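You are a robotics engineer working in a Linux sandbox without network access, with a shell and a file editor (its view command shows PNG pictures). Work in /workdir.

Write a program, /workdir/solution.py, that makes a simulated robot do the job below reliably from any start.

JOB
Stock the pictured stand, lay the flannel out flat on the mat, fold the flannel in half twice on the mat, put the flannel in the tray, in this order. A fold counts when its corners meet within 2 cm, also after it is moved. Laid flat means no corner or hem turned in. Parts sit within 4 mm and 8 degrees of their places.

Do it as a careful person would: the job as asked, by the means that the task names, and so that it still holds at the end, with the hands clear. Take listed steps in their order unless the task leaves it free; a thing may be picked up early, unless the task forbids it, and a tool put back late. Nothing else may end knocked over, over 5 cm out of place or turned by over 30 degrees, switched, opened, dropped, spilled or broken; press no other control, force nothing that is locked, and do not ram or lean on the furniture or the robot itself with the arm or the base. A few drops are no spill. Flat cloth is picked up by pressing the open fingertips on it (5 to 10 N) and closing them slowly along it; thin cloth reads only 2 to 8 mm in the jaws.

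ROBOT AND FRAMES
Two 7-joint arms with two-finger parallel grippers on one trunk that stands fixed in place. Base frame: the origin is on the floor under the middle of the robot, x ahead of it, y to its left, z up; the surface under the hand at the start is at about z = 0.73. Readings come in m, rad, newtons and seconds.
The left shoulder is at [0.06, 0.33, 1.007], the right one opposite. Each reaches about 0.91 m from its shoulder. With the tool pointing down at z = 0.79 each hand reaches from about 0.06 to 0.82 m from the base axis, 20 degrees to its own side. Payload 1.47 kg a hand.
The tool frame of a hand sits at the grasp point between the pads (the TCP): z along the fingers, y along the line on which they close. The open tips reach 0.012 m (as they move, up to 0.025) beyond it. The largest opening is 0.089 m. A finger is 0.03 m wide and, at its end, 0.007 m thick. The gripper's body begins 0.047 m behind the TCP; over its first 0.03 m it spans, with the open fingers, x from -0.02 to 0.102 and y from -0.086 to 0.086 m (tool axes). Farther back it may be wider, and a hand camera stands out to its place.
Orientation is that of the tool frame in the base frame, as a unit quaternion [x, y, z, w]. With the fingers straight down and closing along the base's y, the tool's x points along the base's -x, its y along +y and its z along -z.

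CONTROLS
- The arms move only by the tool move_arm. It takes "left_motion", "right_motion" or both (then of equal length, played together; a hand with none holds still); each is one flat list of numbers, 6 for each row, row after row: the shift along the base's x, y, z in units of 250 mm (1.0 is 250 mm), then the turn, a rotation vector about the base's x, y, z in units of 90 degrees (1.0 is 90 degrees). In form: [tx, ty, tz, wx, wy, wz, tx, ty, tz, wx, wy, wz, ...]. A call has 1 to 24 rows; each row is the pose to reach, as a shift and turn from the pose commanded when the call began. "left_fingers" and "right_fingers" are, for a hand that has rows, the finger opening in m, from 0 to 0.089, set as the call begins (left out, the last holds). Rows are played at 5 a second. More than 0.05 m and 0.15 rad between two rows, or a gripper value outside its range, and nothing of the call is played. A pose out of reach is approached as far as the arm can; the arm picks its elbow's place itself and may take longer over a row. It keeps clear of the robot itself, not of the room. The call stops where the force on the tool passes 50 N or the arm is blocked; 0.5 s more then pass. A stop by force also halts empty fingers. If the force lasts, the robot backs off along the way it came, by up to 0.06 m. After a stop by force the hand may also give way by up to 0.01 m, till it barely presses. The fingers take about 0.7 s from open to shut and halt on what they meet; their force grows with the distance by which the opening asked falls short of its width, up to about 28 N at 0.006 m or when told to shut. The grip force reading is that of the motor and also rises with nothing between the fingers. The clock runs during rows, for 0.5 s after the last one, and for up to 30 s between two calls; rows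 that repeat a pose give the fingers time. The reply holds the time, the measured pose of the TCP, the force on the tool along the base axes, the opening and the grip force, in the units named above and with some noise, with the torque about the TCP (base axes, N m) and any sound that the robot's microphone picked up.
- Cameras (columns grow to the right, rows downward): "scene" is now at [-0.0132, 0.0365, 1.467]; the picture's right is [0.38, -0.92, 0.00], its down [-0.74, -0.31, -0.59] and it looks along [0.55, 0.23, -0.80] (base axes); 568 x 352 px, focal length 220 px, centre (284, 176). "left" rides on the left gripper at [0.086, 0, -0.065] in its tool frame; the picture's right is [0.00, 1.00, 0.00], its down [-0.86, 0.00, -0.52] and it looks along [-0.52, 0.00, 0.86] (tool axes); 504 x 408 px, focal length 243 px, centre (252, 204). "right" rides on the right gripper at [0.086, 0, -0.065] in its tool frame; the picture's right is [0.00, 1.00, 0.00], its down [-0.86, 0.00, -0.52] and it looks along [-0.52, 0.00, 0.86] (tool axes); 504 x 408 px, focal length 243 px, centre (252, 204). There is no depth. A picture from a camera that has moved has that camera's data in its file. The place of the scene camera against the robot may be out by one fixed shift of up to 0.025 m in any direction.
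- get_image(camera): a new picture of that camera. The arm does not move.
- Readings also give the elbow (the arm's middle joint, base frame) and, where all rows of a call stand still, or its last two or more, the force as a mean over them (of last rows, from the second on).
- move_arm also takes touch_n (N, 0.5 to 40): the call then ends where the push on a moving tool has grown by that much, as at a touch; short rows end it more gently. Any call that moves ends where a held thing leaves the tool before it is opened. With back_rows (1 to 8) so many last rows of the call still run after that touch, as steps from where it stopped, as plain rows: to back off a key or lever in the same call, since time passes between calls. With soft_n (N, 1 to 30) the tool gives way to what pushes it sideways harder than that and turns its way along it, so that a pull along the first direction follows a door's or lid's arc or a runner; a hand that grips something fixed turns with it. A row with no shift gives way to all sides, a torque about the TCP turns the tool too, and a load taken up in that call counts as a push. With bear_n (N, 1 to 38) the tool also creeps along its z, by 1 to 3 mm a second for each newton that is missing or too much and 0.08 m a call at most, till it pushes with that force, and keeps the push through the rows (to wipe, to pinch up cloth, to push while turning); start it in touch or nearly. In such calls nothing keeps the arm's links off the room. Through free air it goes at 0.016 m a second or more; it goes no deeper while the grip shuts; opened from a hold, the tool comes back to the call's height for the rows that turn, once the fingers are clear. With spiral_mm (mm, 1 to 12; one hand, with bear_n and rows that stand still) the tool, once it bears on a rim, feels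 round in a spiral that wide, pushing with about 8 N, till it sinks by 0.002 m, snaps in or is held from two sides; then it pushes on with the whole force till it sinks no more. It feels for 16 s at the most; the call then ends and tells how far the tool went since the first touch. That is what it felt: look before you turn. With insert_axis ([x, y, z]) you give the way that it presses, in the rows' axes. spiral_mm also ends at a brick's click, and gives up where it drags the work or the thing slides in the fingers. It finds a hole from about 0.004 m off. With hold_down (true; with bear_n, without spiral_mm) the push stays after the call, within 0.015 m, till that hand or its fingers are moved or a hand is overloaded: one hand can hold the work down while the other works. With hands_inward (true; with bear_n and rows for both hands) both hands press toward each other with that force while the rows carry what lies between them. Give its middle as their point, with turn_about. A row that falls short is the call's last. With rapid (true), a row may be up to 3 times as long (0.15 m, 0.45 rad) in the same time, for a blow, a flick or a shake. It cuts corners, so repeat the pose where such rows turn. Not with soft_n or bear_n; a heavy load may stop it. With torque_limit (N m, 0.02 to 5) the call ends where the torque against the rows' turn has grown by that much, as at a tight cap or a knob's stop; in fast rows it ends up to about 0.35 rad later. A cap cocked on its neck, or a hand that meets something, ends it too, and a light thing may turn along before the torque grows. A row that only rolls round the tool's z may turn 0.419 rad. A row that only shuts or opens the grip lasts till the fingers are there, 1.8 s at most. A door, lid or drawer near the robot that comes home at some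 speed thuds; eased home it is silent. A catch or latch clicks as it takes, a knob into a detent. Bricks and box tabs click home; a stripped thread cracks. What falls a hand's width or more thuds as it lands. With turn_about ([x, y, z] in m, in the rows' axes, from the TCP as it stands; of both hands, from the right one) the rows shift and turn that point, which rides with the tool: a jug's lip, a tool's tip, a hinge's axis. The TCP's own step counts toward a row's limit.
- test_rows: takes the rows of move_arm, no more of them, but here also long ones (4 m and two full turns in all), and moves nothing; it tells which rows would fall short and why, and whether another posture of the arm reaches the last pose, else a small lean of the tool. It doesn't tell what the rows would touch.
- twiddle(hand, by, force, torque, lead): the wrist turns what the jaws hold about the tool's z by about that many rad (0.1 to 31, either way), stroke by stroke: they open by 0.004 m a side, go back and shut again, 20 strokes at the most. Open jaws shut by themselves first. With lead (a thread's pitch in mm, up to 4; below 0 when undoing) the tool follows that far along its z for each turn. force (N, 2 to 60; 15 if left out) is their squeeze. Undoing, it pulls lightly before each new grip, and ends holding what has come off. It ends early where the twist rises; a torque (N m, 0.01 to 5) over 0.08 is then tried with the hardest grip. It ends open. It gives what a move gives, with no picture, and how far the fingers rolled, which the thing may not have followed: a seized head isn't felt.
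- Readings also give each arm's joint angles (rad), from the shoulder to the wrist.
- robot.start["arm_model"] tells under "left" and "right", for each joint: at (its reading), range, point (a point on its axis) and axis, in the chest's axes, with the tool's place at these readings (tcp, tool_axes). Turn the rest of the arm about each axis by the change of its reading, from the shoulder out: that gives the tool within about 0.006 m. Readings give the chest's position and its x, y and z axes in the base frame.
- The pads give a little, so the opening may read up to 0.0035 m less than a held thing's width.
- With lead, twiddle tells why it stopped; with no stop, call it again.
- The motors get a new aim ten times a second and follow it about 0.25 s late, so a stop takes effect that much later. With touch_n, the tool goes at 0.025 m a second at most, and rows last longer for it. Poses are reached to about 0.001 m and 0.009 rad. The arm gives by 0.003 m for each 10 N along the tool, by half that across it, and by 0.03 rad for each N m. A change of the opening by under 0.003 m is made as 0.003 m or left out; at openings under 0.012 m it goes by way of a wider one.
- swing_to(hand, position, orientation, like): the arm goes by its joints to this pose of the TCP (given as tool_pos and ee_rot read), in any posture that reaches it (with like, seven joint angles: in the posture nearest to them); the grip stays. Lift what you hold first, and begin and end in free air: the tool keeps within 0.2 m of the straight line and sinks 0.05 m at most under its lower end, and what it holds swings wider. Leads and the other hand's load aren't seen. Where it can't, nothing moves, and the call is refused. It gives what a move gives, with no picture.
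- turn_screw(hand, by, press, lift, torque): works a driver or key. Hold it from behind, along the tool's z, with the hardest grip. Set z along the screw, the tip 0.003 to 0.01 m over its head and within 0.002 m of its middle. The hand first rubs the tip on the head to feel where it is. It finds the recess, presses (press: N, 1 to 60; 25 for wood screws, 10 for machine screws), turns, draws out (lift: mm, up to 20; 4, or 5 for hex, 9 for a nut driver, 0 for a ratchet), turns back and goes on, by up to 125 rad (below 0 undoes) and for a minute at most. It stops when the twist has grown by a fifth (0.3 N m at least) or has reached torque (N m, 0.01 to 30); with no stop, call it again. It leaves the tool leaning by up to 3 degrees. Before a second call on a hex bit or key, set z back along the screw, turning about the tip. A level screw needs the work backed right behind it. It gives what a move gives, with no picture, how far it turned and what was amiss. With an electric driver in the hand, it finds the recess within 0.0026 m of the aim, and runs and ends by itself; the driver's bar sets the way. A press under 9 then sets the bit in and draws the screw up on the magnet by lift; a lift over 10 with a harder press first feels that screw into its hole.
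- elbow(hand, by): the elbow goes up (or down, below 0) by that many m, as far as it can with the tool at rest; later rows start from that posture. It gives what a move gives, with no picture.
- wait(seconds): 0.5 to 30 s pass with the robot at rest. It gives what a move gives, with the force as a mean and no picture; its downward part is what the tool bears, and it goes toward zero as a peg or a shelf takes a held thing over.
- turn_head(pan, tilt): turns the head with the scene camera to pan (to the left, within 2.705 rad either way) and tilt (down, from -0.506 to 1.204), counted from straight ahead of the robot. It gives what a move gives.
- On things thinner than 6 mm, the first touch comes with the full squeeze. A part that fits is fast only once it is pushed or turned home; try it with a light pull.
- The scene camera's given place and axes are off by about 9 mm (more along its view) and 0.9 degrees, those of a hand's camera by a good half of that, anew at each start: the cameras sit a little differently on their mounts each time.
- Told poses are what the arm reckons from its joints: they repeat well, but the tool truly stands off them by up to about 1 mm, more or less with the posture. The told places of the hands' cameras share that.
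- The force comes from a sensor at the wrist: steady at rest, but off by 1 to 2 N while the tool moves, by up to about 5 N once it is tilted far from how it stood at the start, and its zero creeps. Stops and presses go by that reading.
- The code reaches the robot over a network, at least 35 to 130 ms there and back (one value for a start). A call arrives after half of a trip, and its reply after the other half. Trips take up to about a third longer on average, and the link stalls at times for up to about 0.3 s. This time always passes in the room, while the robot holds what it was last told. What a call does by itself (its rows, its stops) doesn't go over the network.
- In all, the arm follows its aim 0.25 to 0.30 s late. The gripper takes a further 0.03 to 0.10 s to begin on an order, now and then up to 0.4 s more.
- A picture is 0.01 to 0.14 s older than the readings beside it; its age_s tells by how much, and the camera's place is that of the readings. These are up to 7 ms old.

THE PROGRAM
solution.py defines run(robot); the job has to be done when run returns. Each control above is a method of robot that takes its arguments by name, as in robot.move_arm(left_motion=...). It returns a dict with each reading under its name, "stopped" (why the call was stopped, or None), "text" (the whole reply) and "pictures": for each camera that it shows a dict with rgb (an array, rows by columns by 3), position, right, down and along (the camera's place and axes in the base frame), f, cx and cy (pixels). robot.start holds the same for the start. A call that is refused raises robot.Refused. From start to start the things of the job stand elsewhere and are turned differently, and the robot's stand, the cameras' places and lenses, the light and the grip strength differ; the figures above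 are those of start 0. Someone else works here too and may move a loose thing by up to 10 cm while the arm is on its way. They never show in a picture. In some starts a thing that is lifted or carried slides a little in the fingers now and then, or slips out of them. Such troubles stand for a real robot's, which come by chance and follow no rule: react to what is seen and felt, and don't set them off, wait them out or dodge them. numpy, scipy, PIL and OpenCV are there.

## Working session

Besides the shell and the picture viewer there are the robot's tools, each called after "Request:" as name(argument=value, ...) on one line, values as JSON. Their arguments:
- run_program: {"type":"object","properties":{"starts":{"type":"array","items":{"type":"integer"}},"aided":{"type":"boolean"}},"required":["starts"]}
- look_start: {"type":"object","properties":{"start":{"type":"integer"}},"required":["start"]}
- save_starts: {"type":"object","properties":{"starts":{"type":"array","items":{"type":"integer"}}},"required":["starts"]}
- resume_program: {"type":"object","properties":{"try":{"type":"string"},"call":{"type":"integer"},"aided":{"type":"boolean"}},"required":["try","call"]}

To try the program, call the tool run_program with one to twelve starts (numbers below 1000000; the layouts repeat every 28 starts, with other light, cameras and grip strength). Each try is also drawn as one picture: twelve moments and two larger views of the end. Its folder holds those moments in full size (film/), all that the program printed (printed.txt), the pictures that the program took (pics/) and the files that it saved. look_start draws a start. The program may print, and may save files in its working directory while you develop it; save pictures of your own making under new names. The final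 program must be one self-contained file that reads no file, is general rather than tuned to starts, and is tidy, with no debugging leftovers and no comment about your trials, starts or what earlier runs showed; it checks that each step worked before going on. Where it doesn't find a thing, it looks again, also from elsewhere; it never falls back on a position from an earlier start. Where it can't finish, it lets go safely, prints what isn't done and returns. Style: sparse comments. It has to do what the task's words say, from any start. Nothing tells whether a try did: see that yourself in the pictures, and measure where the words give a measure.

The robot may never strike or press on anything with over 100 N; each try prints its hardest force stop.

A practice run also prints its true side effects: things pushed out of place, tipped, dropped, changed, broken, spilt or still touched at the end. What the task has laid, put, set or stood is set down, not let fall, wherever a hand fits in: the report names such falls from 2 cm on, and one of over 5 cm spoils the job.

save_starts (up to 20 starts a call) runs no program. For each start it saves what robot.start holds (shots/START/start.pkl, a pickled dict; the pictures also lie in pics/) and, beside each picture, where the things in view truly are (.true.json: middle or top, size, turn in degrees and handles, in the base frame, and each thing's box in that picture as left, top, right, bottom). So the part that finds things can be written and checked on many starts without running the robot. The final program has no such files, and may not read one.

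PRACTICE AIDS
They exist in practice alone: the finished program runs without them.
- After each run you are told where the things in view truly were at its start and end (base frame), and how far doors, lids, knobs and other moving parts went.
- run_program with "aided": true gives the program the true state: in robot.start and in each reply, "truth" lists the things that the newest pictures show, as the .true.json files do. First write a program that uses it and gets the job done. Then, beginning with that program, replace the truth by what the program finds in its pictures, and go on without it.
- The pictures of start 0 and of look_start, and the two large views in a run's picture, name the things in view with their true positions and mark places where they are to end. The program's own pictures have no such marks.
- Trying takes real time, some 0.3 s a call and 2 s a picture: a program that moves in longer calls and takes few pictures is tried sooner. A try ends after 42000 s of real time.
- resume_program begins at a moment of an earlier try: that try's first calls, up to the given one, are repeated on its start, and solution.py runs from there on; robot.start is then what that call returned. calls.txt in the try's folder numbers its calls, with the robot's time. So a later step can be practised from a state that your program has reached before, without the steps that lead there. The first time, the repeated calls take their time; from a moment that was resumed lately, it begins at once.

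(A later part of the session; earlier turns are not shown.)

Request:
run_program(starts=[392,393,394,397,398,399,400,407,408,412,415,418], aided=true)

```text
start 392: the program ran to its end; ended at 1182 s after 729 calls; force stops 0; side effects: purple cloth is still touched; picture: runs/058_start392/film.png
truly, at the start (base frame, m): polishing stand middle [0.632, 0.645, 0.751], turned -30.0 degrees; wax tin middle [0.445, 0.584, 0.756], turned -62.0 degrees; buffing block middle [0.362, 0.487, 0.756], turned -48.0 degrees; rouge bar middle [0.512, 0.53, 0.767], turned 122.0 degrees; wax tin lid middle [0.323, 0.665, 0.745], turned 9.0 degrees; flannel middle [0.484, 0.218, 0.748], its own corners [[0.351, 0.205, 0.731], [0.416, 0.176, 0.731], [0.568, 0.163, 0.731], [0.491, 0.354, 0.731]], 30% lying open; mat top [0.5, 0.245, 0.73], turned -90.0 degrees; cloth tray top [0.451, -0.131, 0.734], turned -93.0 degrees; tray middle [0.451, -0.131, 0.741], turned -93.0 degrees; polishing board middle [0.478, 0.598, 0.735], turned -93.0 degrees
truly, at the end (base frame, m): polishing stand middle [0.56, 0.645, 0.751], turned -30.0 degrees; wax tin middle [0.445, 0.584, 0.756], turned -62.0 degrees; rouge bar middle [0.512, 0.53, 0.767], turned 122.0 degrees; flannel middle [0.36, 0.251, 0.743], its own corners [[0.406, 0.232, 0.76], [0.392, 0.275, 0.764], [0.302, 0.166, 0.738], [0.291, 0.129, 0.734]], 25% lying open; mat top [0.5, 0.245, 0.73], turned -90.0 degrees; cloth tray top [0.451, -0.131, 0.734], turned -93.0 degrees; tray middle [0.451, -0.131, 0.741], turned -93.0 degrees; polishing board middle [0.478, 0.598, 0.735], turned -93.0 degrees
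flatflat 3.5 g2.7 g3.2 o0.76  z1,11,1,1 >0 t=146
flatflat 1.9 g2.5 g2.7 curl2.2shear4.0c0[-1,1,3]b5 o0.99  z3,1,11,11 >1 t=218
foldonce g2.5,2.5 o0.51 P7,9 z4,1,1,1 >2 t=265
foldgain g3.5 g4.5 o0.27 A31 z5,2,2,2 >3 t=332
eveneven varC g3.5,4.0 o0.27 A30 z5,4,2,4 >4 t=389
eveneven varA g3.2,4.5 o0.27 A27 z6,1,5,5 >5 t=447
eveneven varB g3.2,4.0 o0.29 A39 z6,4,7,5 >6 t=501
eveneven varE g4.0 g4.0 o0.30 A74 z3,6,12,5 >0 t=571
flatflat pee g3.2,0.0 o0.29 A75 z3,5,13,6 >0 t=618
flatflat 2.8 g2.5 g2.7 o0.45  z3,11,4,6 >0 t=709
flatflat 2.9 g2.7 g6.0 o0.54  z1,10,1,1 >0 t=796
flatflat 2.1 g3.2 g2.7 o0.54  z-4,10,1,1 >0 t=874
flatflat 3.1 g2.0 g3.2 curl4.4shear4.7c3[1,0,1]b6 o0.98  z7,1,6,1 >1 t=954
foldonce g2.5,2.5 o0.49 P3,8 z12,9,1,4 >2 t=1006
foldgain g3.5 g4.5 o0.27 A29 z1,1,1,7 >3 t=1072
eveneven varC g4.0,2.7 o0.27 A51 z1,1,3,1 >0 t=1131
end t=1182

start 393: the program ran to its end; ended at 1183 s after 740 calls; force stops 0; side effects: none; picture: runs/058_start393/film.png
truly, at the start (base frame, m): polishing stand middle [0.599, 0.567, 0.751], turned 71.0 degrees; wax tin middle [0.383, 0.609, 0.756], turned 141.0 degrees; buffing block middle [0.365, 0.518, 0.759], turned -33.0 degrees; rouge bar middle [0.282, 0.482, 0.767], turned 13.0 degrees; wax tin lid middle [0.297, 0.602, 0.745], turned -105.0 degrees; flannel middle [0.48, 0.206, 0.754], its own corners [[0.367, 0.249, 0.739], [0.41, 0.187, 0.731], [0.529, 0.117, 0.736], [0.544, 0.308, 0.732]], 19% lying open; mat top [0.45, 0.195, 0.73], turned -90.0 degrees; cloth tray top [0.414, -0.075, 0.734], turned -67.0 degrees; polishing board middle [0.428, 0.519, 0.735], turned -95.0 degrees; tray middle [0.414, -0.075, 0.741], turned -67.0 degrees
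truly, at the end (base frame, m): polishing stand middle [0.559, 0.528, 0.751], turned 71.0 degrees; wax tin middle [0.383, 0.609, 0.756], turned 141.0 degrees; buffing block middle [0.365, 0.518, 0.759], turned -33.0 degrees; rouge bar middle [0.282, 0.482, 0.767], turned 13.0 degrees; wax tin lid middle [0.297, 0.602, 0.745], turned -105.0 degrees; flannel middle [0.422, 0.109, 0.736], its own corners [[0.495, 0.01, 0.731], [0.52, 0.062, 0.733], [0.531, 0.084, 0.742], [0.525, 0.068, 0.732]], 29% lying open; mat top [0.45, 0.195, 0.73], turned -90.0 degrees; cloth tray top [0.415, -0.114, 0.734], turned -90.0 degrees; tray middle [0.415, -0.114, 0.741], turned -90.0 degrees; polishing board middle [0.428, 0.519, 0.735], turned -95.0 degrees; leaflet middle [0.816, 0.274, 0.863], turned -79.0 degrees
flatflat 2.4 g2.0 g3.6 o0.87  z1,6,1,1 >0 t=181
flatflat 1.4 g2.4 g2.8 curl9.9shear0.6c3[-7,5,11]b3 o1.00  z11,9,1,11 >0 t=253
flatflat str curl9.2shear0.1c3[-5,5,10]b2 o1.00  z11,9,1,10 >0 t=270
flatflat 0.3 g2.8 g6.8 curl1.5shear1.6c0[-1,3,1]b5 o1.00  z1,2,11,2 >1 t=344
foldonce g2.4,2.4 o0.53 P5,9 z2,1,1,4 >2 t=390
foldgain g4.0 g5.2 1st31 o0.27 A30 z3,5,1,4 >3 t=466
eveneven varA g4.8,4.8 o0.27 A29 z3,7,3,3 >4 t=524
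eveneven varB g4.0,2.0 o0.31 P5,15 z2,11,1,2 >0 t=582
flatflat 3.3 g4.0 o0.31 P5,15 z2,11,1,3 >0 t=631
flatflat 2.9 g12.4 g12.4 o0.32 P3,27 z3,12,2,2 >0 t=708
flatflat 3.4 g2.4 g0.8 g4.0 o0.61  z12,1,12,11 >0 t=812
flatflat 2.7 g2.8 g3.2 curl2.1shear6.7c1[-2,3,2]b3 o1.00  z7,2,1,9 >1 t=887
foldonce g2.4,2.4 o0.52 P2,9 z9,3,2,2 >2 t=934
foldgain g4.0 g5.2 1st40 o0.28 A43 z3,5,3,1 >3 t=1007
eveneven varE g4.0 g5.6 o0.27 A41 z5,5,5,1 >4 t=1071
eveneven varC g4.0,4.0 o0.30 A84 z5,2,10,1 >0 t=1132
flatflat 3.8 g2.8 o0.29 A83 z1,3,12,2 >0 t=1178
end t=1183

start 394: the program ran to its end; ended at 1180 s after 735 calls; force stops 1, the hardest at 50 N; side effects: purple cloth is still touched; picture: runs/058_start394/film.png
truly, at the start (base frame, m): polishing stand middle [0.593, 0.573, 0.751], turned -136.0 degrees; wax tin middle [0.395, 0.549, 0.756], turned -3.0 degrees; buffing block middle [0.39, 0.421, 0.756], turned -62.0 degrees; rouge bar middle [0.267, 0.687, 0.741], turned 5.0 degrees; wax tin lid middle [0.273, 0.496, 0.745], turned 4.0 degrees; flannel middle [0.453, 0.226, 0.751], its own corners [[0.32, 0.219, 0.733], [0.379, 0.179, 0.731], [0.519, 0.161, 0.731], [0.471, 0.356, 0.731]], 28% lying open; mat top [0.45, 0.195, 0.73], turned -90.0 degrees; cloth tray top [0.437, -0.099, 0.734], turned -80.0 degrees; polishing board middle [0.428, 0.541, 0.735], turned -89.0 degrees; tray middle [0.437, -0.099, 0.741], turned -80.0 degrees; leaflet middle [0.753, 0.239, 0.863], turned -93.0 degrees
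truly, at the end (base frame, m): polishing stand middle [0.529, 0.563, 0.751], turned -124.0 degrees; buffing block middle [0.39, 0.421, 0.756], turned -62.0 degrees; rouge bar middle [0.267, 0.687, 0.741], turned 5.0 degrees; wax tin lid middle [0.273, 0.496, 0.745], turned 4.0 degrees; flannel middle [0.442, 0.214, 0.733], its own corners [[0.298, 0.376, 0.739], [0.594, 0.386, 0.731], [0.615, 0.058, 0.737], [0.298, 0.042, 0.754]], 94% lying open; mat top [0.45, 0.195, 0.73], turned -90.0 degrees; cloth tray top [0.436, -0.139, 0.734], turned -91.0 degrees; polishing board middle [0.428, 0.541, 0.735], turned -89.0 degrees; tray middle [0.436, -0.139, 0.741], turned -91.0 degrees
flatflat 2.8 g2.1 g2.9 curl4.4shear13.4c1[-2,3,5]b6 o0.98  z1,5,1,1 >0 t=194
flatflat 0.7 g2.9 g2.9 curl0.1shear1.7c0[2,-1,1]b8 o0.99  z1,1,10,11 >0 t=272
flatflat str curl0.4shear0.9c0[-2,3,1]b8 o0.99  z1,1,10,11 >1 t=294
foldonce g2.3,2.3 o0.52 P4,8 z2,3,1,1 >2 t=342
foldgain g3.6 g4.4 o0.26 A16 z5,3,2,3 >3 t=406
eveneven varB g3.9,6.5 o0.27 A16 z7,3,4,4 >4 t=463
eveneven varE g3.1 g8.1 o0.26 A30 z5,2,3,5 >5 t=529
eveneven varC g3.6,2.9 o0.27 A36 z2,5,4,5 >6 t=590
eveneven varA g1.3,4.4 o0.27 A36 z3,5,4,5 >6 t=631
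eveneven varB g2.1,3.6 o0.29 A45 z4,6,11,4 >7 t=679
eveneven varE g3.1 g7.3 o0.28 A53 z6,7,10,4 >0 t=744
flatflat pee g3.6,3.1 o0.21 P25,51 z22,12,12,25 >0 t=804
flatflat 6.0 g3.1 g0.0 o0.20  z17,14,11,20 >0 t=876
flatflat 5.4 g1.6 g3.1 o0.25 A79 z4,1,1,1 >0 t=956
flatflat pee 0.3 g3.6 g2.9 o0.36 P14,40 z1,23,1,10 >0 t=1058
flatflat 4.4 g3.6 g2.3 o0.47  z2,23,9,29 >0 t=1128
end t=1180

start 397: the program ran to its end; ended at 1185 s after 729 calls; force stops 0; side effects: none; picture: runs/058_start397/film.png
truly, at the start (base frame, m): polishing stand middle [0.535, 0.43, 0.751], turned -170.0 degrees; wax tin middle [0.579, 0.63, 0.756], turned -79.0 degrees; buffing block middle [0.313, 0.527, 0.759], turned -60.0 degrees; rouge bar middle [0.378, 0.465, 0.767], turned 94.0 degrees; wax tin lid middle [0.324, 0.616, 0.745], turned 105.0 degrees; flannel middle [0.459, 0.189, 0.75], its own corners [[0.328, 0.223, 0.74], [0.369, 0.171, 0.731], [0.485, 0.108, 0.731], [0.504, 0.307, 0.731]], 28% lying open; mat top [0.45, 0.195, 0.73], turned -90.0 degrees; cloth tray top [0.404, -0.158, 0.734], turned -117.0 degrees; polishing board middle [0.444, 0.544, 0.735], turned -96.0 degrees; tray middle [0.404, -0.158, 0.741], turned -117.0 degrees
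truly, at the end (base frame, m): polishing stand middle [0.518, 0.475, 0.751], turned -170.0 degrees; wax tin middle [0.579, 0.63, 0.756], turned -79.0 degrees; rouge bar middle [0.378, 0.465, 0.767], turned 94.0 degrees; wax tin lid middle [0.324, 0.616, 0.745], turned 105.0 degrees; flannel middle [0.31, 0.235, 0.739], its own corners [[0.314, 0.37, 0.741], [0.433, 0.241, 0.731], [0.311, 0.022, 0.733], [0.395, 0.287, 0.731]], 35% lying open; mat top [0.45, 0.195, 0.73], turned -90.0 degrees; cloth tray top [0.405, -0.178, 0.734], turned -112.0 degrees; tray middle [0.405, -0.178, 0.741], turned -112.0 degrees; polishing board middle [0.444, 0.544, 0.735], turned -96.0 degrees
flatflat 2.7 g2.0 g2.8 curl3.4shear10.9c1[-2,2,4]b7 o0.98  z1,4,1,1 >0 t=167
flatflat str str o0.98  z1,4,1,1 >0 t=192
flatflat 1.3 g2.8 g2.8 curl2.0shear1.4c0[-2,4,1]b4 o1.00  z1,9,10,12 >1 t=271
foldonce g2.4,2.4 o0.53 P7,15 z2,13,1,1 >2 t=318
foldgain g4.0 g5.2 1st26 o0.26 A25 z5,1,1,1 >3 t=393
eveneven varA g4.4,4.0 o0.28 A28 z7,1,1,3 >4 t=448
eveneven varB g3.6,2.4 o0.31 P4,12 z3,1,1,1 >0 t=507
flatflat 3.8 g3.6 g11.6 o0.25 A89 z1,3,1,1 >0 t=582
flatflat pee g3.2,12.4 o0.26 P32,50 z1,1,1,1 >0 t=634
flatflat 3.8 g3.6 g3.2 o0.27 P30,35 z37,34,1,2 >0 t=712
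flatflat 4.0 g3.2 g2.8 o0.61  z2,4,1,1 >0 t=799
flatflat 3.8 g3.2 g2.8 o0.96  z1,7,18,12 >0 t=866
flatflat 1.0 g3.2 g2.0 o0.96  z1,11,1,13 >0 t=949
flatflat 1.5 g2.8 o0.97  z1,1,1,13 >0 t=991
flatflat 2.0 g2.8 g2.8 o0.25 P49,55 z2,12,8,1 >0 t=1052
flatflat 3.3 g44.0 g44.0 g44.0 g44.0 o0.26 P49,55 z2,11,9,1 >0 t=1116
end t=1185

start 398: the program ran to its end; ended at 1182 s after 765 calls; force stops 0; side effects: none; picture: runs/058_start398/film.png
truly, at the start (base frame, m): polishing stand middle [0.565, 0.591, 0.751], turned 142.0 degrees; wax tin middle [0.28, 0.513, 0.756], turned 150.0 degrees; buffing block middle [0.259, 0.671, 0.753], turned 108.0 degrees; rouge bar middle [0.494, 0.421, 0.757], turned 19.0 degrees; wax tin lid middle [0.391, 0.469, 0.745], turned 96.0 degrees; flannel middle [0.454, 0.212, 0.752], its own corners [[0.323, 0.209, 0.735], [0.383, 0.177, 0.731], [0.542, 0.162, 0.731], [0.477, 0.338, 0.732]], 20% lying open; mat top [0.45, 0.195, 0.73], turned -90.0 degrees; cloth tray top [0.416, -0.117, 0.734], turned -98.0 degrees; tray middle [0.416, -0.117, 0.741], turned -98.0 degrees
truly, at the end (base frame, m): polishing stand middle [0.531, 0.562, 0.751], turned 119.0 degrees; wax tin middle [0.28, 0.513, 0.756], turned 150.0 degrees; buffing block middle [0.259, 0.671, 0.753], turned 108.0 degrees; rouge bar middle [0.494, 0.421, 0.757], turned 19.0 degrees; wax tin lid middle [0.391, 0.469, 0.745], turned 96.0 degrees; flannel middle [0.373, 0.152, 0.734], its own corners [[0.464, 0.066, 0.733], [0.444, 0.086, 0.746], [0.43, 0.07, 0.736], [0.447, 0.085, 0.731]], 28% lying open; mat top [0.45, 0.195, 0.73], turned -90.0 degrees; cloth tray top [0.419, -0.143, 0.734], turned -90.0 degrees; polishing board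 middle [0.431, 0.544, 0.735], turned -91.0 degrees; tray middle [0.419, -0.143, 0.741], turned -90.0 degrees
flatflat 2.0 g2.0 g3.6 o0.85  z1,1,1,1 >0 t=161
flatflat 4.2 g2.9 g2.3 o0.96  z10,17,1,18 >0 t=238
flatflat 0.3 g3.2 g2.9 curl2.9shear0.8c0[0,2,1]b8 o0.98  z1,16,9,1 >0 t=321
flatflat str curl3.8shear1.1c0[1,-2,1]b5 o0.98  z1,12,9,1 >1 t=336
foldonce g2.3,2.3 o0.49 P4,4 z2,1,1,3 >2 t=383
foldgain g4.0 g4.8 o0.28 A26 z1,2,1,1 >3 t=443
eveneven varB g4.8,2.3 o0.28 A69 z6,2,1,6 >0 t=501
flatflat pee g3.6,2.9 o0.56  z12,25,1,9 >0 t=562
flatflat 1.5 g2.9 g2.9 curl1.4shear4.9c2[-1,1,1]b8 o0.99  z2,1,1,13 >0 t=647
flatflat str curl1.3shear4.6c2[-1,1,1]b7 o0.99  z2,1,1,13 >1 t=662
foldonce g2.3,2.3 o0.52 P6,16 z4,2,3,17 >2 t=709
foldgain g6.4 g4.4 o0.26 A25 z1,11,2,2 >3 t=778
eveneven varE g4.8 g4.8 o0.27 A35 z1,12,5,1 >4 t=838
eveneven varC g3.2,10.8 o0.26 A36 z1,16,6,1 >4 t=881
eveneven varA g4.4,4.8 o0.26 A31 z2,16,7,1 >5 t=933
eveneven varB g3.2,12.7 o0.26 A30 z2,16,7,1 >5 t=974
eveneven varE g3.2 g4.4 o0.28 A34 z2,16,4,1 >6 t=1043
eveneven varC g3.2,12.3 o0.28 A32 z2,16,6,1 >6 t=1085
eveneven varA g3.2,12.3 o0.28 A32 z2,16,6,1 >6 t=1132
eveneven varB g3.6,12.3 o0.28 A34 z3,16,6,1 >6 t=1178
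end t=1182

start 399: the program ran to its end; ended at 1180 s after 720 calls; force stops 0; side effects: purple cloth is still touched; picture: runs/058_start399/film.png
truly, at the start (base frame, m): polishing stand middle [0.51, 0.739, 0.751], turned 68.0 degrees; wax tin middle [0.3, 0.522, 0.753], turned -128.0 degrees; buffing block middle [0.368, 0.649, 0.759], turned 68.0 degrees; rouge bar middle [0.317, 0.787, 0.741], turned -180.0 degrees; wax tin lid middle [0.258, 0.658, 0.745], turned -88.0 degrees; flannel middle [0.499, 0.252, 0.748], its own corners [[0.363, 0.293, 0.731], [0.414, 0.239, 0.731], [0.568, 0.157, 0.731], [0.559, 0.377, 0.731]], 32% lying open; mat top [0.45, 0.295, 0.73], turned -90.0 degrees; cloth tray top [0.398, -0.06, 0.734], turned -72.0 degrees; tray middle [0.398, -0.06, 0.741], turned -72.0 degrees; polishing board middle [0.425, 0.64, 0.735], turned -90.0 degrees; leaflet middle [0.782, 0.402, 0.863], turned -94.0 degrees
truly, at the end (base frame, m): polishing stand middle [0.514, 0.66, 0.751], turned 69.0 degrees; wax tin middle [0.3, 0.522, 0.753], turned -128.0 degrees; buffing block middle [0.368, 0.649, 0.759], turned 68.0 degrees; rouge bar middle [0.317, 0.787, 0.741], turned -180.0 degrees; wax tin lid middle [0.258, 0.658, 0.745], turned -88.0 degrees; flannel middle [0.277, 0.224, 0.739], its own corners [[0.442, 0.201, 0.732], [0.297, 0.278, 0.731], [0.314, 0.279, 0.731], [0.276, 0.375, 0.731]], 28% lying open; mat top [0.45, 0.295, 0.73], turned -90.0 degrees; cloth tray top [0.395, -0.058, 0.734], turned -83.0 degrees; polishing board middle [0.425, 0.64, 0.735], turned -90.0 degrees; tray middle [0.395, -0.058, 0.741], turned -83.0 degrees; leaflet middle [0.782, 0.402, 0.863], turned -94.0 degrees
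flatflat 3.3 g3.2 g2.7 o0.84  z1,1,1,1 >0 t=176
flatflat 1.9 g3.6 g2.7 o0.84  z1,1,1,1 >0 t=254
flatflat 3.7 g3.6 g2.7 o0.94  z1,1,1,1 >0 t=326
flatflat 2.9 g4.0 g11.5 o0.99  z5,15,1,2 >0 t=397
flatflat 0.9 g2.7 g2.3 curl7.4shear4.0c0[-6,-1,5]b4 o0.99  z5,2,10,11 >0 t=481
flatflat 0.6 g10.1 g2.1 curl2.5shear7.3c1[-2,5,6]b3 o1.00  z5,6,1,1 >1 t=562
foldonce g2.3,2.7 o0.53 P8,10 z10,9,4,2 >2 t=617
foldgain g3.6 g5.7 1st33 o0.27 A33 z1,13,7,1 >3 t=697
eveneven varE g4.4 g4.4 o0.27 A36 z1,13,6,1 >4 t=768
eveneven varC g2.7,4.0 o0.29 A58 z5,12,11,1 >0 t=818
flatflat pee g13.2,2.7 o0.29 A66 z10,17,10,1 >0 t=862
flatflat 4.4 g3.6 g3.6 o0.19 P5,57 z17,39,40,24 >0 t=949
flatflat pee 4.6 g12.4 o0.20 P14,58 z1,37,32,19 >0 t=1008
flatflat pee 4.2 g3.6 o0.19 P19,55 z2,36,30,17 >0 t=1067
flatflat pee 6.5 g3.6 g3.2 o0.29  z1,1,1,1 >0 t=1157
end t=1180

start 400: the program ran to its end; ended at 1183 s after 754 calls; force stops 0; side effects: none; picture: runs/058_start400/film.png
truly, at the start (base frame, m): polishing stand middle [0.594, 0.54, 0.751], turned 161.0 degrees; wax tin middle [0.401, 0.611, 0.756], turned 171.0 degrees; buffing block middle [0.494, 0.675, 0.759], turned -61.0 degrees; rouge bar middle [0.456, 0.588, 0.767], turned 163.0 degrees; wax tin lid middle [0.368, 0.471, 0.742], turned -12.0 degrees; flannel middle [0.471, 0.216, 0.753], its own corners [[0.352, 0.258, 0.746], [0.387, 0.207, 0.731], [0.538, 0.13, 0.731], [0.542, 0.33, 0.733]], 21% lying open; mat top [0.45, 0.245, 0.73], turned -90.0 degrees; cloth tray top [0.461, -0.056, 0.734], turned -122.0 degrees; polishing board middle [0.425, 0.59, 0.735], turned -90.0 degrees; tray middle [0.461, -0.056, 0.741], turned -122.0 degrees
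truly, at the end (base frame, m): polishing stand middle [0.505, 0.52, 0.751], turned -177.0 degrees; wax tin middle [0.401, 0.611, 0.756], turned 171.0 degrees; buffing block middle [0.494, 0.675, 0.759], turned -61.0 degrees; rouge bar middle [0.456, 0.588, 0.767], turned 163.0 degrees; wax tin lid middle [0.368, 0.471, 0.742], turned -12.0 degrees; flannel middle [0.431, 0.258, 0.732], its own corners [[0.615, 0.41, 0.731], [0.291, 0.424, 0.752], [0.243, 0.114, 0.74], [0.575, 0.086, 0.732]], 97% lying open; mat top [0.45, 0.245, 0.73], turned -90.0 degrees; cloth tray top [0.463, -0.094, 0.734], turned -99.0 degrees; tray middle [0.463, -0.094, 0.741], turned -99.0 degrees; leaflet middle [0.812, 0.206, 0.863], turned -97.0 degrees
flatflat 2.3 g1.9 g4.1 o0.89  z1,6,1,1 >0 t=186
flatflat 1.6 g2.9 g2.9 curl19.5shear4.6c3[-6,9,18]b6 o0.99  z10,9,1,18 >0 t=259
flatflat str curl11.1shear4.5c3[-5,8,12]b3 o0.99  z10,9,1,12 >0 t=275
flatflat 0.7 g2.9 g2.9 curl0.8shear2.7c0[0,4,1]b5 o1.00  z1,3,8,1 >1 t=356
foldonce g2.4,2.9 o0.50 P5,6 z2,1,1,2 >2 t=406
foldgain g3.6 g4.3 o0.28 A28 z1,6,1,1 >3 t=469
eveneven varC g4.1,4.1 o0.26 A28 z2,6,1,1 >4 t=527
eveneven varA g3.1,4.8 o0.28 A26 z3,8,3,1 >5 t=578
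eveneven varB g3.1,4.1 o0.26 A24 z4,8,5,1 >6 t=633
eveneven varE g3.1 g5.3 o0.29 A86 z1,7,1,16 >0 t=697
flatflat pee g3.1,3.6 o0.24 P18,26 z2,7,15,16 >0 t=762
flatflat 4.0 g4.1 g5.3 o0.42  z1,1,1,12 >0 t=843
flatflat 3.1 g2.9 g2.9 o0.70  z28,15,5,1 >0 t=914
flatflat 1.4 g2.9 g2.9 curl10.7shear4.3c3[4,0,1]b15 o0.96  z1,17,5,1 >0 t=1000
flatflat str o0.99  z1,18,8,2 >0 t=1015
flatflat 1.3 g2.4 g2.4 curl8.1shear2.4c3[3,2,1]b12 o1.00  z1,19,9,1 >0 t=1092
flatflat str curl8.2shear1.8c3[6,1,1]b12 o0.99  z1,19,9,1 >0 t=1108
end t=1183

start 407: the program ran to its end; ended at 1180 s after 763 calls; force stops 0; side effects: purple cloth is still touched; picture: runs/058_start407/film.png
truly, at the start (base frame, m): polishing stand middle [0.6, 0.54, 0.751], turned 39.0 degrees; wax tin middle [0.442, 0.63, 0.756], turned -46.0 degrees; buffing block middle [0.332, 0.449, 0.755], turned 58.0 degrees; rouge bar middle [0.363, 0.568, 0.767], turned 170.0 degrees; wax tin lid middle [0.422, 0.529, 0.745], turned -180.0 degrees; flannel middle [0.496, 0.232, 0.753], its own corners [[0.376, 0.248, 0.744], [0.426, 0.194, 0.731], [0.583, 0.182, 0.731], [0.514, 0.351, 0.731]], 19% lying open; mat top [0.45, 0.195, 0.73], turned -90.0 degrees; cloth tray top [0.367, -0.178, 0.734], turned -97.0 degrees; polishing board middle [0.437, 0.549, 0.735], turned -105.0 degrees; leaflet middle [0.775, 0.095, 0.863], turned -79.0 degrees; tray middle [0.367, -0.178, 0.741], turned -97.0 degrees
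truly, at the end (base frame, m): polishing stand middle [0.57, 0.535, 0.751], turned 62.0 degrees; wax tin middle [0.442, 0.63, 0.756], turned -46.0 degrees; buffing block middle [0.332, 0.449, 0.755], turned 58.0 degrees; rouge bar middle [0.363, 0.568, 0.767], turned 170.0 degrees; wax tin lid middle [0.422, 0.529, 0.745], turned -180.0 degrees; flannel middle [0.376, 0.186, 0.748], its own corners [[0.446, 0.213, 0.731], [0.4, 0.17, 0.731], [0.351, 0.16, 0.731], [0.311, 0.273, 0.74]], 17% lying open; mat top [0.45, 0.195, 0.73], turned -90.0 degrees; cloth tray top [0.367, -0.178, 0.734], turned -97.0 degrees; tray middle [0.367, -0.178, 0.741], turned -97.0 degrees; polishing board middle [0.437, 0.549, 0.735], turned -105.0 degrees
flatflat 2.3 g2.0 g3.2 o0.86  z1,9,1,7 >0 t=195
flatflat 1.4 g2.9 g3.2 curl4.7shear2.7c3[-2,4,7]b3 o1.00  z9,8,7,7 >1 t=274
foldonce g2.3,2.3 o0.50 P11,12 z8,1,1,8 >2 t=319
foldgain g3.6 g4.9 1st37 o0.27 A36 z1,1,1,14 >3 t=392
eveneven varE g4.3 g4.3 o0.27 A33 z1,1,2,8 >4 t=457
eveneven varC g3.6,4.0 o0.27 A18 z1,3,3,14 >5 t=510
eveneven varA g3.2,11.5 o0.26 A17 z1,3,3,13 >5 t=556
eveneven varB g12.1,5.9 o0.26 A17 z1,4,4,13 >5 t=599
eveneven varE g11.5 o0.25 A17 z1,4,4,13 >5 t=642
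eveneven varC g7.9,4.9 o0.27 A32 z1,8,3,18 >6 t=701
eveneven varA g7.6,5.9 o0.27 A46 z1,8,1,12 >0 t=751
flatflat pee g2.3,2.9 o0.62  z1,13,4,6 >0 t=812
flatflat 1.3 g2.9 g2.9 curl6.2shear3.7c2[-4,5,9]b3 o0.99  z12,8,9,6 >1 t=885
foldonce g2.3,2.9 o0.49 P11,11 z1,1,10,12 >2 t=934
foldgain g4.0 g4.3 1st12 o0.26 A12 z4,7,14,2 >3 t=1007
eveneven varB g4.3,4.0 o0.26 A10 z6,7,13,3 >4 t=1061
eveneven varE g3.2 g5.2 o0.28 P4,14 z2,4,6,12 >0 t=1124
end t=1180

start 408: the program ran to its end; ended at 1183 s after 750 calls; force stops 0; side effects: purple cloth is still touched; picture: runs/058_start408/film.png
truly, at the start (base frame, m): polishing stand middle [0.577, 0.46, 0.751], turned 80.0 degrees; wax tin middle [0.347, 0.657, 0.753], turned -76.0 degrees; buffing block middle [0.459, 0.511, 0.759], turned -145.0 degrees; rouge bar middle [0.264, 0.474, 0.767], turned -171.0 degrees; wax tin lid middle [0.331, 0.52, 0.745], turned -134.0 degrees; flannel middle [0.444, 0.234, 0.754], its own corners [[0.322, 0.226, 0.731], [0.38, 0.192, 0.731], [0.534, 0.197, 0.731], [0.439, 0.359, 0.731]], 20% lying open; mat top [0.45, 0.195, 0.73], turned -90.0 degrees; cloth tray top [0.403, -0.084, 0.734], turned -73.0 degrees; tray middle [0.403, -0.084, 0.741], turned -73.0 degrees; polishing board middle [0.426, 0.537, 0.735], turned -93.0 degrees; leaflet middle [0.797, 0.283, 0.863], turned -100.0 degrees
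truly, at the end (base frame, m): polishing stand middle [0.47, 0.595, 0.751], turned 11.0 degrees; buffing block middle [0.459, 0.511, 0.759], turned -145.0 degrees; rouge bar middle [0.264, 0.474, 0.767], turned -171.0 degrees; flannel middle [0.431, 0.22, 0.732], its own corners [[0.568, 0.411, 0.735], [0.239, 0.353, 0.738], [0.297, 0.035, 0.738], [0.603, 0.083, 0.746]], 98% lying open; mat top [0.45, 0.195, 0.73], turned -90.0 degrees; cloth tray top [0.4, -0.123, 0.734], turned -89.0 degrees; polishing board middle [0.426, 0.537, 0.735], turned -93.0 degrees; tray middle [0.4, -0.123, 0.741], turned -89.0 degrees
flatflat 2.0 g2.0 g3.6 o0.81  z1,5,1,-22 >0 t=158
flatflat 4.3 g2.7 g2.7 curl10.0shear0.9c3[-7,3,13]b6 o1.00  z12,1,1,13 >0 t=235
flatflat str curl8.9shear0.1c3[-5,2,12]b6 o1.00  z12,1,1,12 >0 t=251
flatflat 0.3 g3.2 g2.7 curl0.9shear0.8c0[2,-2,1]b4 o1.00  z1,4,9,5 >1 t=332
foldonce g2.4,2.4 o0.49 P11,14 z1,1,1,7 >2 t=378
foldgain g3.6 g4.4 o0.27 A33 z2,3,1,8 >3 t=443
eveneven varC g3.6,4.4 o0.26 A16 z6,4,3,3 >4 t=497
eveneven varA g3.2,4.4 o0.27 A19 z6,5,5,3 >5 t=554
eveneven varB g4.1,11.6 o0.26 A19 z6,5,5,3 >5 t=600
eveneven varE g3.6 g8.0 o0.26 A24 z3,6,7,5 >6 t=669
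eveneven varC g6.5,6.5 o0.26 A29 z5,6,6,4 >7 t=727
eveneven varA g4.1,7.7 o0.26 A31 z6,6,1,1 >8 t=784
flatflat pee g2.7,4.1 o0.51 P21,24 z7,18,10,1 >0 t=844
flatflat -1. g2.0 g5.3 o0.52  z1,11,6,1 >0 t=920
flatflat 1.1 g6.0 g2.7 o0.54  z1,16,2,1 >0 t=987
flatflat 3.0 g12.4 g4.8 o0.64  z24,1,14,19 >0 t=1059
flatflat 2.2 g3.2 g3.2 o0.32  z1,17,4,9 >0 t=1119
end t=1183

start 412: the program ran to its end; ended at 1180 s after 760 calls; force stops 0; side effects: purple cloth is still touched; picture: runs/058_start412/film.png
truly, at the start (base frame, m): polishing stand middle [0.584, 0.56, 0.751], turned -155.0 degrees; wax tin middle [0.371, 0.534, 0.756], turned -71.0 degrees; buffing block middle [0.244, 0.544, 0.755], turned -102.0 degrees; rouge bar middle [0.439, 0.495, 0.767], turned -153.0 degrees; wax tin lid middle [0.321, 0.637, 0.745], turned -55.0 degrees; flannel middle [0.498, 0.24, 0.753], its own corners [[0.38, 0.257, 0.75], [0.433, 0.208, 0.731], [0.575, 0.162, 0.731], [0.505, 0.355, 0.733]], 19% lying open; mat top [0.45, 0.195, 0.73], turned -90.0 degrees; cloth tray top [0.433, -0.137, 0.734], turned -88.0 degrees; tray middle [0.433, -0.137, 0.741], turned -88.0 degrees; polishing board middle [0.426, 0.554, 0.735], turned -92.0 degrees
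truly, at the end (base frame, m): polishing stand middle [0.557, 0.56, 0.751], turned -97.0 degrees; buffing block middle [0.244, 0.544, 0.755], turned -102.0 degrees; wax tin lid middle [0.321, 0.637, 0.745], turned -55.0 degrees; flannel middle [0.354, 0.186, 0.747], its own corners [[0.428, 0.126, 0.737], [0.401, 0.143, 0.739], [0.4, 0.141, 0.741], [0.385, 0.116, 0.752]], 16% lying open; mat top [0.45, 0.195, 0.73], turned -90.0 degrees; cloth tray top [0.433, -0.137, 0.734], turned -88.0 degrees; tray middle [0.433, -0.137, 0.741], turned -88.0 degrees; polishing board middle [0.426, 0.554, 0.735], turned -92.0 degrees
flatflat 2.1 g1.7 g3.1 o0.85  z1,7,1,8 >0 t=149
flatflat 1.8 g2.7 g3.1 curl13.4shear2.1c3[-12,4,14]b4 o0.99  z10,10,1,14 >0 t=223
flatflat str curl8.7shear2.5c3[-7,3,10]b2 o0.99  z10,10,1,10 >0 t=239
flatflat 0.5 g2.7 g10.9 curl2.4shear3.0c0[-1,2,1]b3 o1.00  z1,3,8,5 >1 t=312
foldonce g2.4,2.4 o0.50 P4,15 z1,1,1,8 >2 t=358
foldgain g4.1 g5.1 o0.27 A31 z2,2,1,7 >3 t=422
eveneven varC g4.4,4.1 o0.27 A30 z4,5,3,6 >4 t=474
eveneven varA g3.1,12.9 o0.27 A30 z6,7,4,6 >4 t=522
eveneven varB g3.7,2.7 o0.31 P18,30 z2,14,1,10 >0 t=579
flatflat 3.9 g3.1 g2.7 o0.31  z4,1,1,1 >0 t=653
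flatflat 4.9 g2.7 g2.7 o0.89  z1,1,8,14 >0 t=734
flatflat -0. g11.2 g3.1 o0.90  z1,1,8,5 >0 t=798
flatflat 1.2 g3.1 g2.7 curl4.1shear4.9c3[1,-1,2]b5 o1.00  z10,12,1,2 >1 t=876
foldonce g2.4,2.4 o0.51 P11,17 z9,1,4,5 >2 t=921
foldgain g4.4 g5.1 o0.27 A37 z1,3,4,11 >3 t=984
eveneven varE g4.4 g4.8 o0.27 A38 z1,4,5,10 >4 t=1050
eveneven varC g4.1,4.4 o0.28 A48 z1,4,5,11 >0 t=1105
flatflat pee g6.8,2.0 o0.17 A50 z9,10,17,31 >0 t=1162
end t=1180

start 415: the program ran to its end; ended at 1180 s after 765 calls; force stops 0; side effects: purple cloth is still touched; picture: runs/058_start415/film.png
truly, at the start (base frame, m): polishing stand middle [0.568, 0.613, 0.751], turned -121.0 degrees; wax tin middle [0.424, 0.594, 0.756], turned -88.0 degrees; rouge bar middle [0.511, 0.458, 0.767], turned -78.0 degrees; wax tin lid middle [0.414, 0.446, 0.745], turned 60.0 degrees; flannel middle [0.475, 0.246, 0.749], its own corners [[0.331, 0.265, 0.745], [0.385, 0.204, 0.731], [0.553, 0.174, 0.731], [0.542, 0.38, 0.731]], 28% lying open; mat top [0.45, 0.195, 0.73], turned -90.0 degrees; cloth tray top [0.397, -0.074, 0.734], turned -59.0 degrees; polishing board middle [0.43, 0.544, 0.735], turned -88.0 degrees; tray middle [0.397, -0.074, 0.741], turned -59.0 degrees
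truly, at the end (base frame, m): polishing stand middle [0.519, 0.577, 0.751], turned -132.0 degrees; wax tin middle [0.424, 0.594, 0.756], turned -88.0 degrees; buffing block middle [0.254, 0.454, 0.756], turned -148.0 degrees; rouge bar middle [0.511, 0.458, 0.767], turned -78.0 degrees; wax tin lid middle [0.414, 0.446, 0.745], turned 60.0 degrees; flannel middle [0.491, 0.191, 0.735], its own corners [[0.403, 0.057, 0.731], [0.633, 0.228, 0.731], [0.371, 0.386, 0.748], [0.582, 0.251, 0.744]], 44% lying open; mat top [0.45, 0.195, 0.73], turned -90.0 degrees; cloth tray top [0.401, -0.115, 0.734], turned -82.0 degrees; polishing board middle [0.43, 0.544, 0.735], turned -88.0 degrees; tray middle [0.401, -0.115, 0.741], turned -82.0 degrees; leaflet middle [0.807, 0.265, 0.863], turned -99.0 degrees
flatflat 2.8 g1.6 g3.2 o0.98  z1,11,1,1 >0 t=167
flatflat 0.4 g2.7 g11.6 curl0.5shear5.6c0[-3,0,1]b4 o1.00  z1,8,12,8 >1 t=241
foldonce g2.4,2.4 o0.52 P5,12 z2,10,1,1 >2 t=297
foldgain g4.0 g4.8 1st15 o0.26 A14 z5,1,3,3 >3 t=374
eveneven varE g4.4 g4.8 o0.27 A24 z5,1,3,5 >4 t=438
eveneven varC g3.2,4.4 o0.27 A23 z4,1,4,6 >5 t=498
eveneven varA g3.6,6.4 o0.28 A32 z6,1,5,6 >6 t=556
eveneven varB g3.6,3.6 o0.28 A39 z6,1,8,7 >7 t=610
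eveneven varE g4.0 g4.4 o0.30 A74 z3,1,7,4 >0 t=678
flatflat pee g1.6,3.2 o0.29 A68 z1,1,1,11 >0 t=727
flatflat 1.3 g10.8 g2.7 o0.37 P20,37 z25,1,8,13 >0 t=802
flatflat 3.3 g2.0 g2.7 o0.43  z9,1,12,5 >0 t=871
flatflat 5.2 g3.2 o0.45  z1,1,15,4 >0 t=902
flatflat 5.1 g3.6 o0.45  z2,1,11,1 >0 t=944
flatflat 1.5 g2.7 g3.2 o0.41  z1,1,4,9 >0 t=1009
flatflat 4.2 g3.2 g3.2 o0.42  z1,1,16,15 >0 t=1076
flatflat 4.2 g3.6 o0.46  z1,1,18,15 >0 t=1124
flatflat 4.4 g3.6 o0.46  z1,1,18,14 >0 t=1166
end t=1180

start 418: the program ran to its end; ended at 1180 s after 755 calls; force stops 0; side effects: none; picture: runs/058_start418/film.png
truly, at the start (base frame, m): polishing stand middle [0.569, 0.454, 0.751], turned 98.0 degrees; wax tin middle [0.337, 0.587, 0.756], turned 38.0 degrees; buffing block middle [0.422, 0.663, 0.755], turned 40.0 degrees; rouge bar middle [0.271, 0.437, 0.767], turned -109.0 degrees; wax tin lid middle [0.378, 0.423, 0.742], turned -107.0 degrees; flannel middle [0.528, 0.249, 0.753], its own corners [[0.407, 0.247, 0.733], [0.461, 0.222, 0.731], [0.59, 0.184, 0.74], [0.53, 0.357, 0.751]], 18% lying open; mat top [0.45, 0.195, 0.73], turned -90.0 degrees; cloth tray top [0.403, -0.142, 0.734], turned -115.0 degrees; tray middle [0.403, -0.142, 0.741], turned -115.0 degrees; polishing board middle [0.425, 0.54, 0.735], turned -90.0 degrees
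truly, at the end (base frame, m): polishing stand middle [0.556, 0.53, 0.751], turned 98.0 degrees; wax tin middle [0.337, 0.587, 0.756], turned 38.0 degrees; buffing block middle [0.422, 0.663, 0.755], turned 40.0 degrees; rouge bar middle [0.271, 0.437, 0.767], turned -109.0 degrees; wax tin lid middle [0.377, 0.423, 0.742], turned -108.0 degrees; flannel middle [0.376, 0.25, 0.746], its own corners [[0.386, 0.297, 0.731], [0.521, 0.176, 0.756], [0.443, 0.242, 0.731], [0.281, 0.208, 0.731]], 27% lying open; mat top [0.45, 0.195, 0.73], turned -90.0 degrees; cloth tray top [0.404, -0.182, 0.734], turned -115.0 degrees; tray middle [0.404, -0.182, 0.741], turned -115.0 degrees
flatflat 2.4 g2.9 g2.9 o0.65  z18,14,2,2 >0 t=161
flatflat 2.6 g1.6 g2.9 o0.30  z2,13,22,1 >0 t=222
flatflat 4.2 g3.6 g3.9 o0.34  z5,14,16,1 >0 t=289
flatflat 4.5 g2.3 g3.6 o0.63  z6,1,1,1 >0 t=357
flatflat 1.6 g2.9 g2.3 curl17.8shear0.3c1[-10,2,11]b4 o0.99  z12,11,1,12 >0 t=430
flatflat str o0.96  z26,1,1,12 >0 t=445
flatflat 1.9 g2.9 o0.96  z27,1,2,12 >0 t=494
flatflat 4.1 g2.9 o0.93  z18,1,4,12 >0 t=560
flatflat 4.5 g2.9 curl14.9shear1.0c1[-6,3,14]b3 o0.98  z11,14,1,13 >0 t=597
flatflat str curl9.4shear0.1c1[-4,5,9]b3 o0.99  z11,9,1,13 >0 t=613
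flatflat 0.4 g3.1 g2.9 curl4.5shear0.7c0[-2,4,5]b4 o1.00  z5,10,11,1 >1 t=693
foldonce g2.3,2.3 o0.52 P13,15 z8,15,1,1 >2 t=738
foldgain g3.6 g6.0 o0.26 A32 z9,1,2,3 >3 t=802
eveneven varB g4.4,6.8 o0.26 A29 z12,1,2,8 >4 t=854
eveneven varE g3.1 g6.0 o0.27 A54 z5,1,5,9 >0 t=917
flatflat pee g10.9,2.9 o0.27 A51 z2,1,6,11 >0 t=964
flatflat 0.4 g3.1 g3.1 o0.37 P18,28 z9,17,12,7 >0 t=1044
flatflat 3.0 g3.6 g2.9 o0.42  z9,12,1,6 >0 t=1108
end t=1180
```

```bash
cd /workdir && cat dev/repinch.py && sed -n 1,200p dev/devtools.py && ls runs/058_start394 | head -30
```

```text
"""per packet re-pinch: layer lengths from the right mark before, gaps, hang, after"""
import sys,re,glob,numpy as np
def own(l): return np.array([[int(x) for x in c.split(',')] for c in re.search(r'own ((-?\d+,-?\d+,-?\d+ ?){4})',l).group(1).split()])
for run in sys.argv[1:]:
  for d in sorted(glob.glob('/workdir/runs/%s_*'%run)):
    try: L=open(d+'/log.txt').read().split('\n')
    except: continue
    last=None;n=0;order=None
    for i,l in enumerate(L):
        if l.startswith('outline'): last=l
        if l.startswith('STEP fold the flannel once'): n=0
        if l.startswith('high') and 'ALL' in l and n==0: order=np.argsort(-own(l)[:,0])
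        if l.startswith('plan') and last and 'ALL' in last and 'array' in l[l.index('run_up'):]:
            m=[np.array(eval(x))*1000 for x in re.findall(r'\(array\((\[[^]]*\])\), np',l)]
            if len(m)<2 or np.linalg.norm(m[0]-m[1])>230: continue
            n+=1
            along=(m[0]-m[1])/np.linalg.norm(m[0]-m[1]); inw=np.array([along[1],-along[0]])
            c=own(last); o=order if order is not None else range(4)
            out='%s #%d A%s len %s y %s z %s'%(d[-12:],n,re.search(r'ALL (\d+)',last).group(1),np.round((c[o,:2]-m[1])@inw).astype(int),np.round((c[o,:2]-m[1])@along).astype(int),c[o,2])
            for k in L[i+1:i+12]:
                if k.startswith('  shut'): out+=' shut'+k[6:].replace('0.00','').replace('0.0','')
                if k.startswith('pinch'): out+=k[k.rindex('['):].replace('0.00','').replace('0.0','')
                if k.startswith('high'): h=own(k)[o,2]; out+=' hang %s'%(h.min()-h)
                if k.startswith('down'):
                    e=own(k)[o]; out+=' -> %s dx %s dy %s z %s'%(re.search(r'(ALL \d+|PAIRS \d+ \d+)?  ?own',k).group(1),e[:,0]-e[:,0].max(),e[:,1]-e[:,1].min(),e[:,2]); break
                if k.startswith('STEP'): break
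            print(out)
# ---- development only
import builtins, os, pickle, time
np.set_printoptions(precision=4, suppress=True, linewidth=200)
START = int(os.getcwd().split('start')[-1].split('_')[0]) if 'start' in os.getcwd() else 0
_log = open('log.txt', 'w') if 'runs' in os.getcwd() else None
def print(*a):
    builtins.print(*a, file=_log, flush=True)
TRUTH = {}
class Spy:
    """Logs calls and saves pictures."""
    STD = ('tool_pos', 'ee_rot', 'wrist_force', 'moment', 'finger_gap', 'finger_force', 'joint angles', 'elbow:', 'mean force', 'joints allow', 'chest', 'head pan', 'stops so far')
    def __init__(s, robot):
        s.r = robot; s.start = robot.start; s.Refused = robot.Refused; s.n = 0; s.last = robot.start; s.calls = open('trace.txt', 'w')
        TRUTH.update({t['name']: t for t in robot.start.get('truth', [])})
    def __getattr__(s, name):
        def call(**k):
            import sys
            f = sys._getframe(1); chain = []
            while f and len(chain) < 6:
                if f.f_code.co_name not in ('play', 'move', 'go', 'stay', 'look', '<module>', '<dictcomp>', '<listcomp>'): chain.append(f.f_code.co_name)
                if f.f_code.co_name == 'run': break
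                f = f.f_back
            r = getattr(s.r, name)(**k); s.n += 1
            TRUTH.update({t['name']: t for t in r.get('truth', [])})
            extra = [l for l in r['text'].split('\n') if not l.startswith('t:') and not any(x in l[:32] for x in s.STD) and l != 'taken']
            if name == 'get_image':
                p = r['pictures'][k['camera']]
                pickle.dump({**p, 'truth': {t['name']: t for t in r.get('truth', [])}, 'state': {a: b for a, b in s.last.items() if a not in ('pictures', 'truth', 'text')}, 'by': chain}, open('p%03d_%s_%s.pkl' % (s.n, k['camera'], chain[0]), 'wb'))
                line = k['camera']
            elif 't' in r:
                s.last = r
                line = 't=%.1f ' % r['t'] + str({a: b for a, b in k.items() if 'motion' not in a})
                for h in HANDS:
                    if h + '_motion' in k or k.get('hand') == h:
                        line += ' | %s %s F%s g%s/%s J%s' % (h[0], r[h + '_tool_pos'], r.get(h + '_mean force', r[h + '_wrist_force']), r[h + '_finger_gap'], r[h + '_finger_force'], np.round(r[h + '_joint angles'], 1).tolist())
            else: line = ''
            s.calls.write('%d %s %s %s %s\n' % (s.n, '<'.join(chain[:3]), name, line, extra or '')); s.calls.flush()
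            if name != 'test_rows' and any(('out of reach' in l or 'passed its limit' in l or 'blocked' in l) for l in extra): print('!!', s.n, chain[:2], str(extra)[:200])
            return r
        return call

NAMES = {'stand': 'polishing stand', 'tin': 'wax tin', 'lid': 'wax tin lid', 'block': 'buffing block', 'rouge': 'rouge bar', 'board': 'polishing board'}
def against_truth(t):
    T = TRUTH.get(NAMES.get(t.shape.name, t.shape.name))
    if not T: return ''
    return '[%s t%.1f/%d%s]' % (((t.p - T.get('centre', T.get('top'))) * 1000).round(1), np.degrees(t.tilt), T.get('tilt', 0),
                                '' if t.shape.form == 'disc' else ' y%.1f' % wrap(np.degrees(t.yaw) - T['yaw'], 0, 90))
def errors(bench):
    return '\n'.join('%s %.2f %s' % (s.name, t.score, against_truth(t)) for s, t in bench.things.items())
def cloth_truth():
    t = TRUTH.get('flannel')
    if not t: return ''
    c = np.array(t['own_corners']); worst = 1000 * max(norm(a - b) for a in c for b in c)
    pairs = sorted(1000 * norm(c[i] - c[j]) for i in range(4) for j in range(i))[:2]
    return 'open %s top %s %s own %s' % (t['lies_open'], t['top_z'], 'ALL %.0f' % worst if worst < 90 else 'PAIRS %.0f %.0f' % tuple(pairs) if pairs[1] < 60 else '', ' '.join('%d,%d,%d' % tuple(np.round((np.array(c) - [0, 0, .73]) * 1000)) for c in t['own_corners']))
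dbg = print
def dbg_look(folder, tag, hands=None):
    if not TRUTH: return
    def call():
        for h in (hands or sorted(folder.holding) or HANDS): folder.rig.look(h)
    call.__code__ = call.__code__.replace(co_name='dbg' + tag)
    call()
    print(tag, cloth_truth(), [folder.rig.pose(h).point([0, 0, .0255]) for h in sorted(folder.holding)], [folder.rig.gap(h) for h in sorted(folder.holding)])
def corner_truth(p):
    t = TRUTH.get('flannel')
    if not t: return ''
    c = np.array(t['own_corners']); k = np.argmin(norm(c[:, :2] - p))
    return 'c%d%s' % (k, np.round((c[k] - vec(p, TABLE)) * 1000).astype(int).tolist())
calls.txt
film
film.png
log.txt
p003_left_survey.pkl
p004_right_survey.pkl
p006_left_survey.pkl
p007_right_survey.pkl
p009_left_survey.pkl
p010_right_survey.pkl
p012_left_survey.pkl
p013_right_survey.pkl
p015_left_survey.pkl
p016_right_survey.pkl
p020_left_view_of.pkl
p023_left_view_of.pkl
p026_left_take.pkl
p039_left_view_of.pkl
p042_left_view_of.pkl
p047_right_view_of.pkl
p050_right_slide_tray.pkl
p059_right_view_of.pkl
p070_left_view_of.pkl
p073_left_view_of.pkl
p076_left_view_of.pkl
p081_right_take_tip.pkl
p089_right_dbgshut.pkl
p093_left_take_tip.pkl
p101_left_dbgshut.pkl
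p106_left_dbghang.pkl
```

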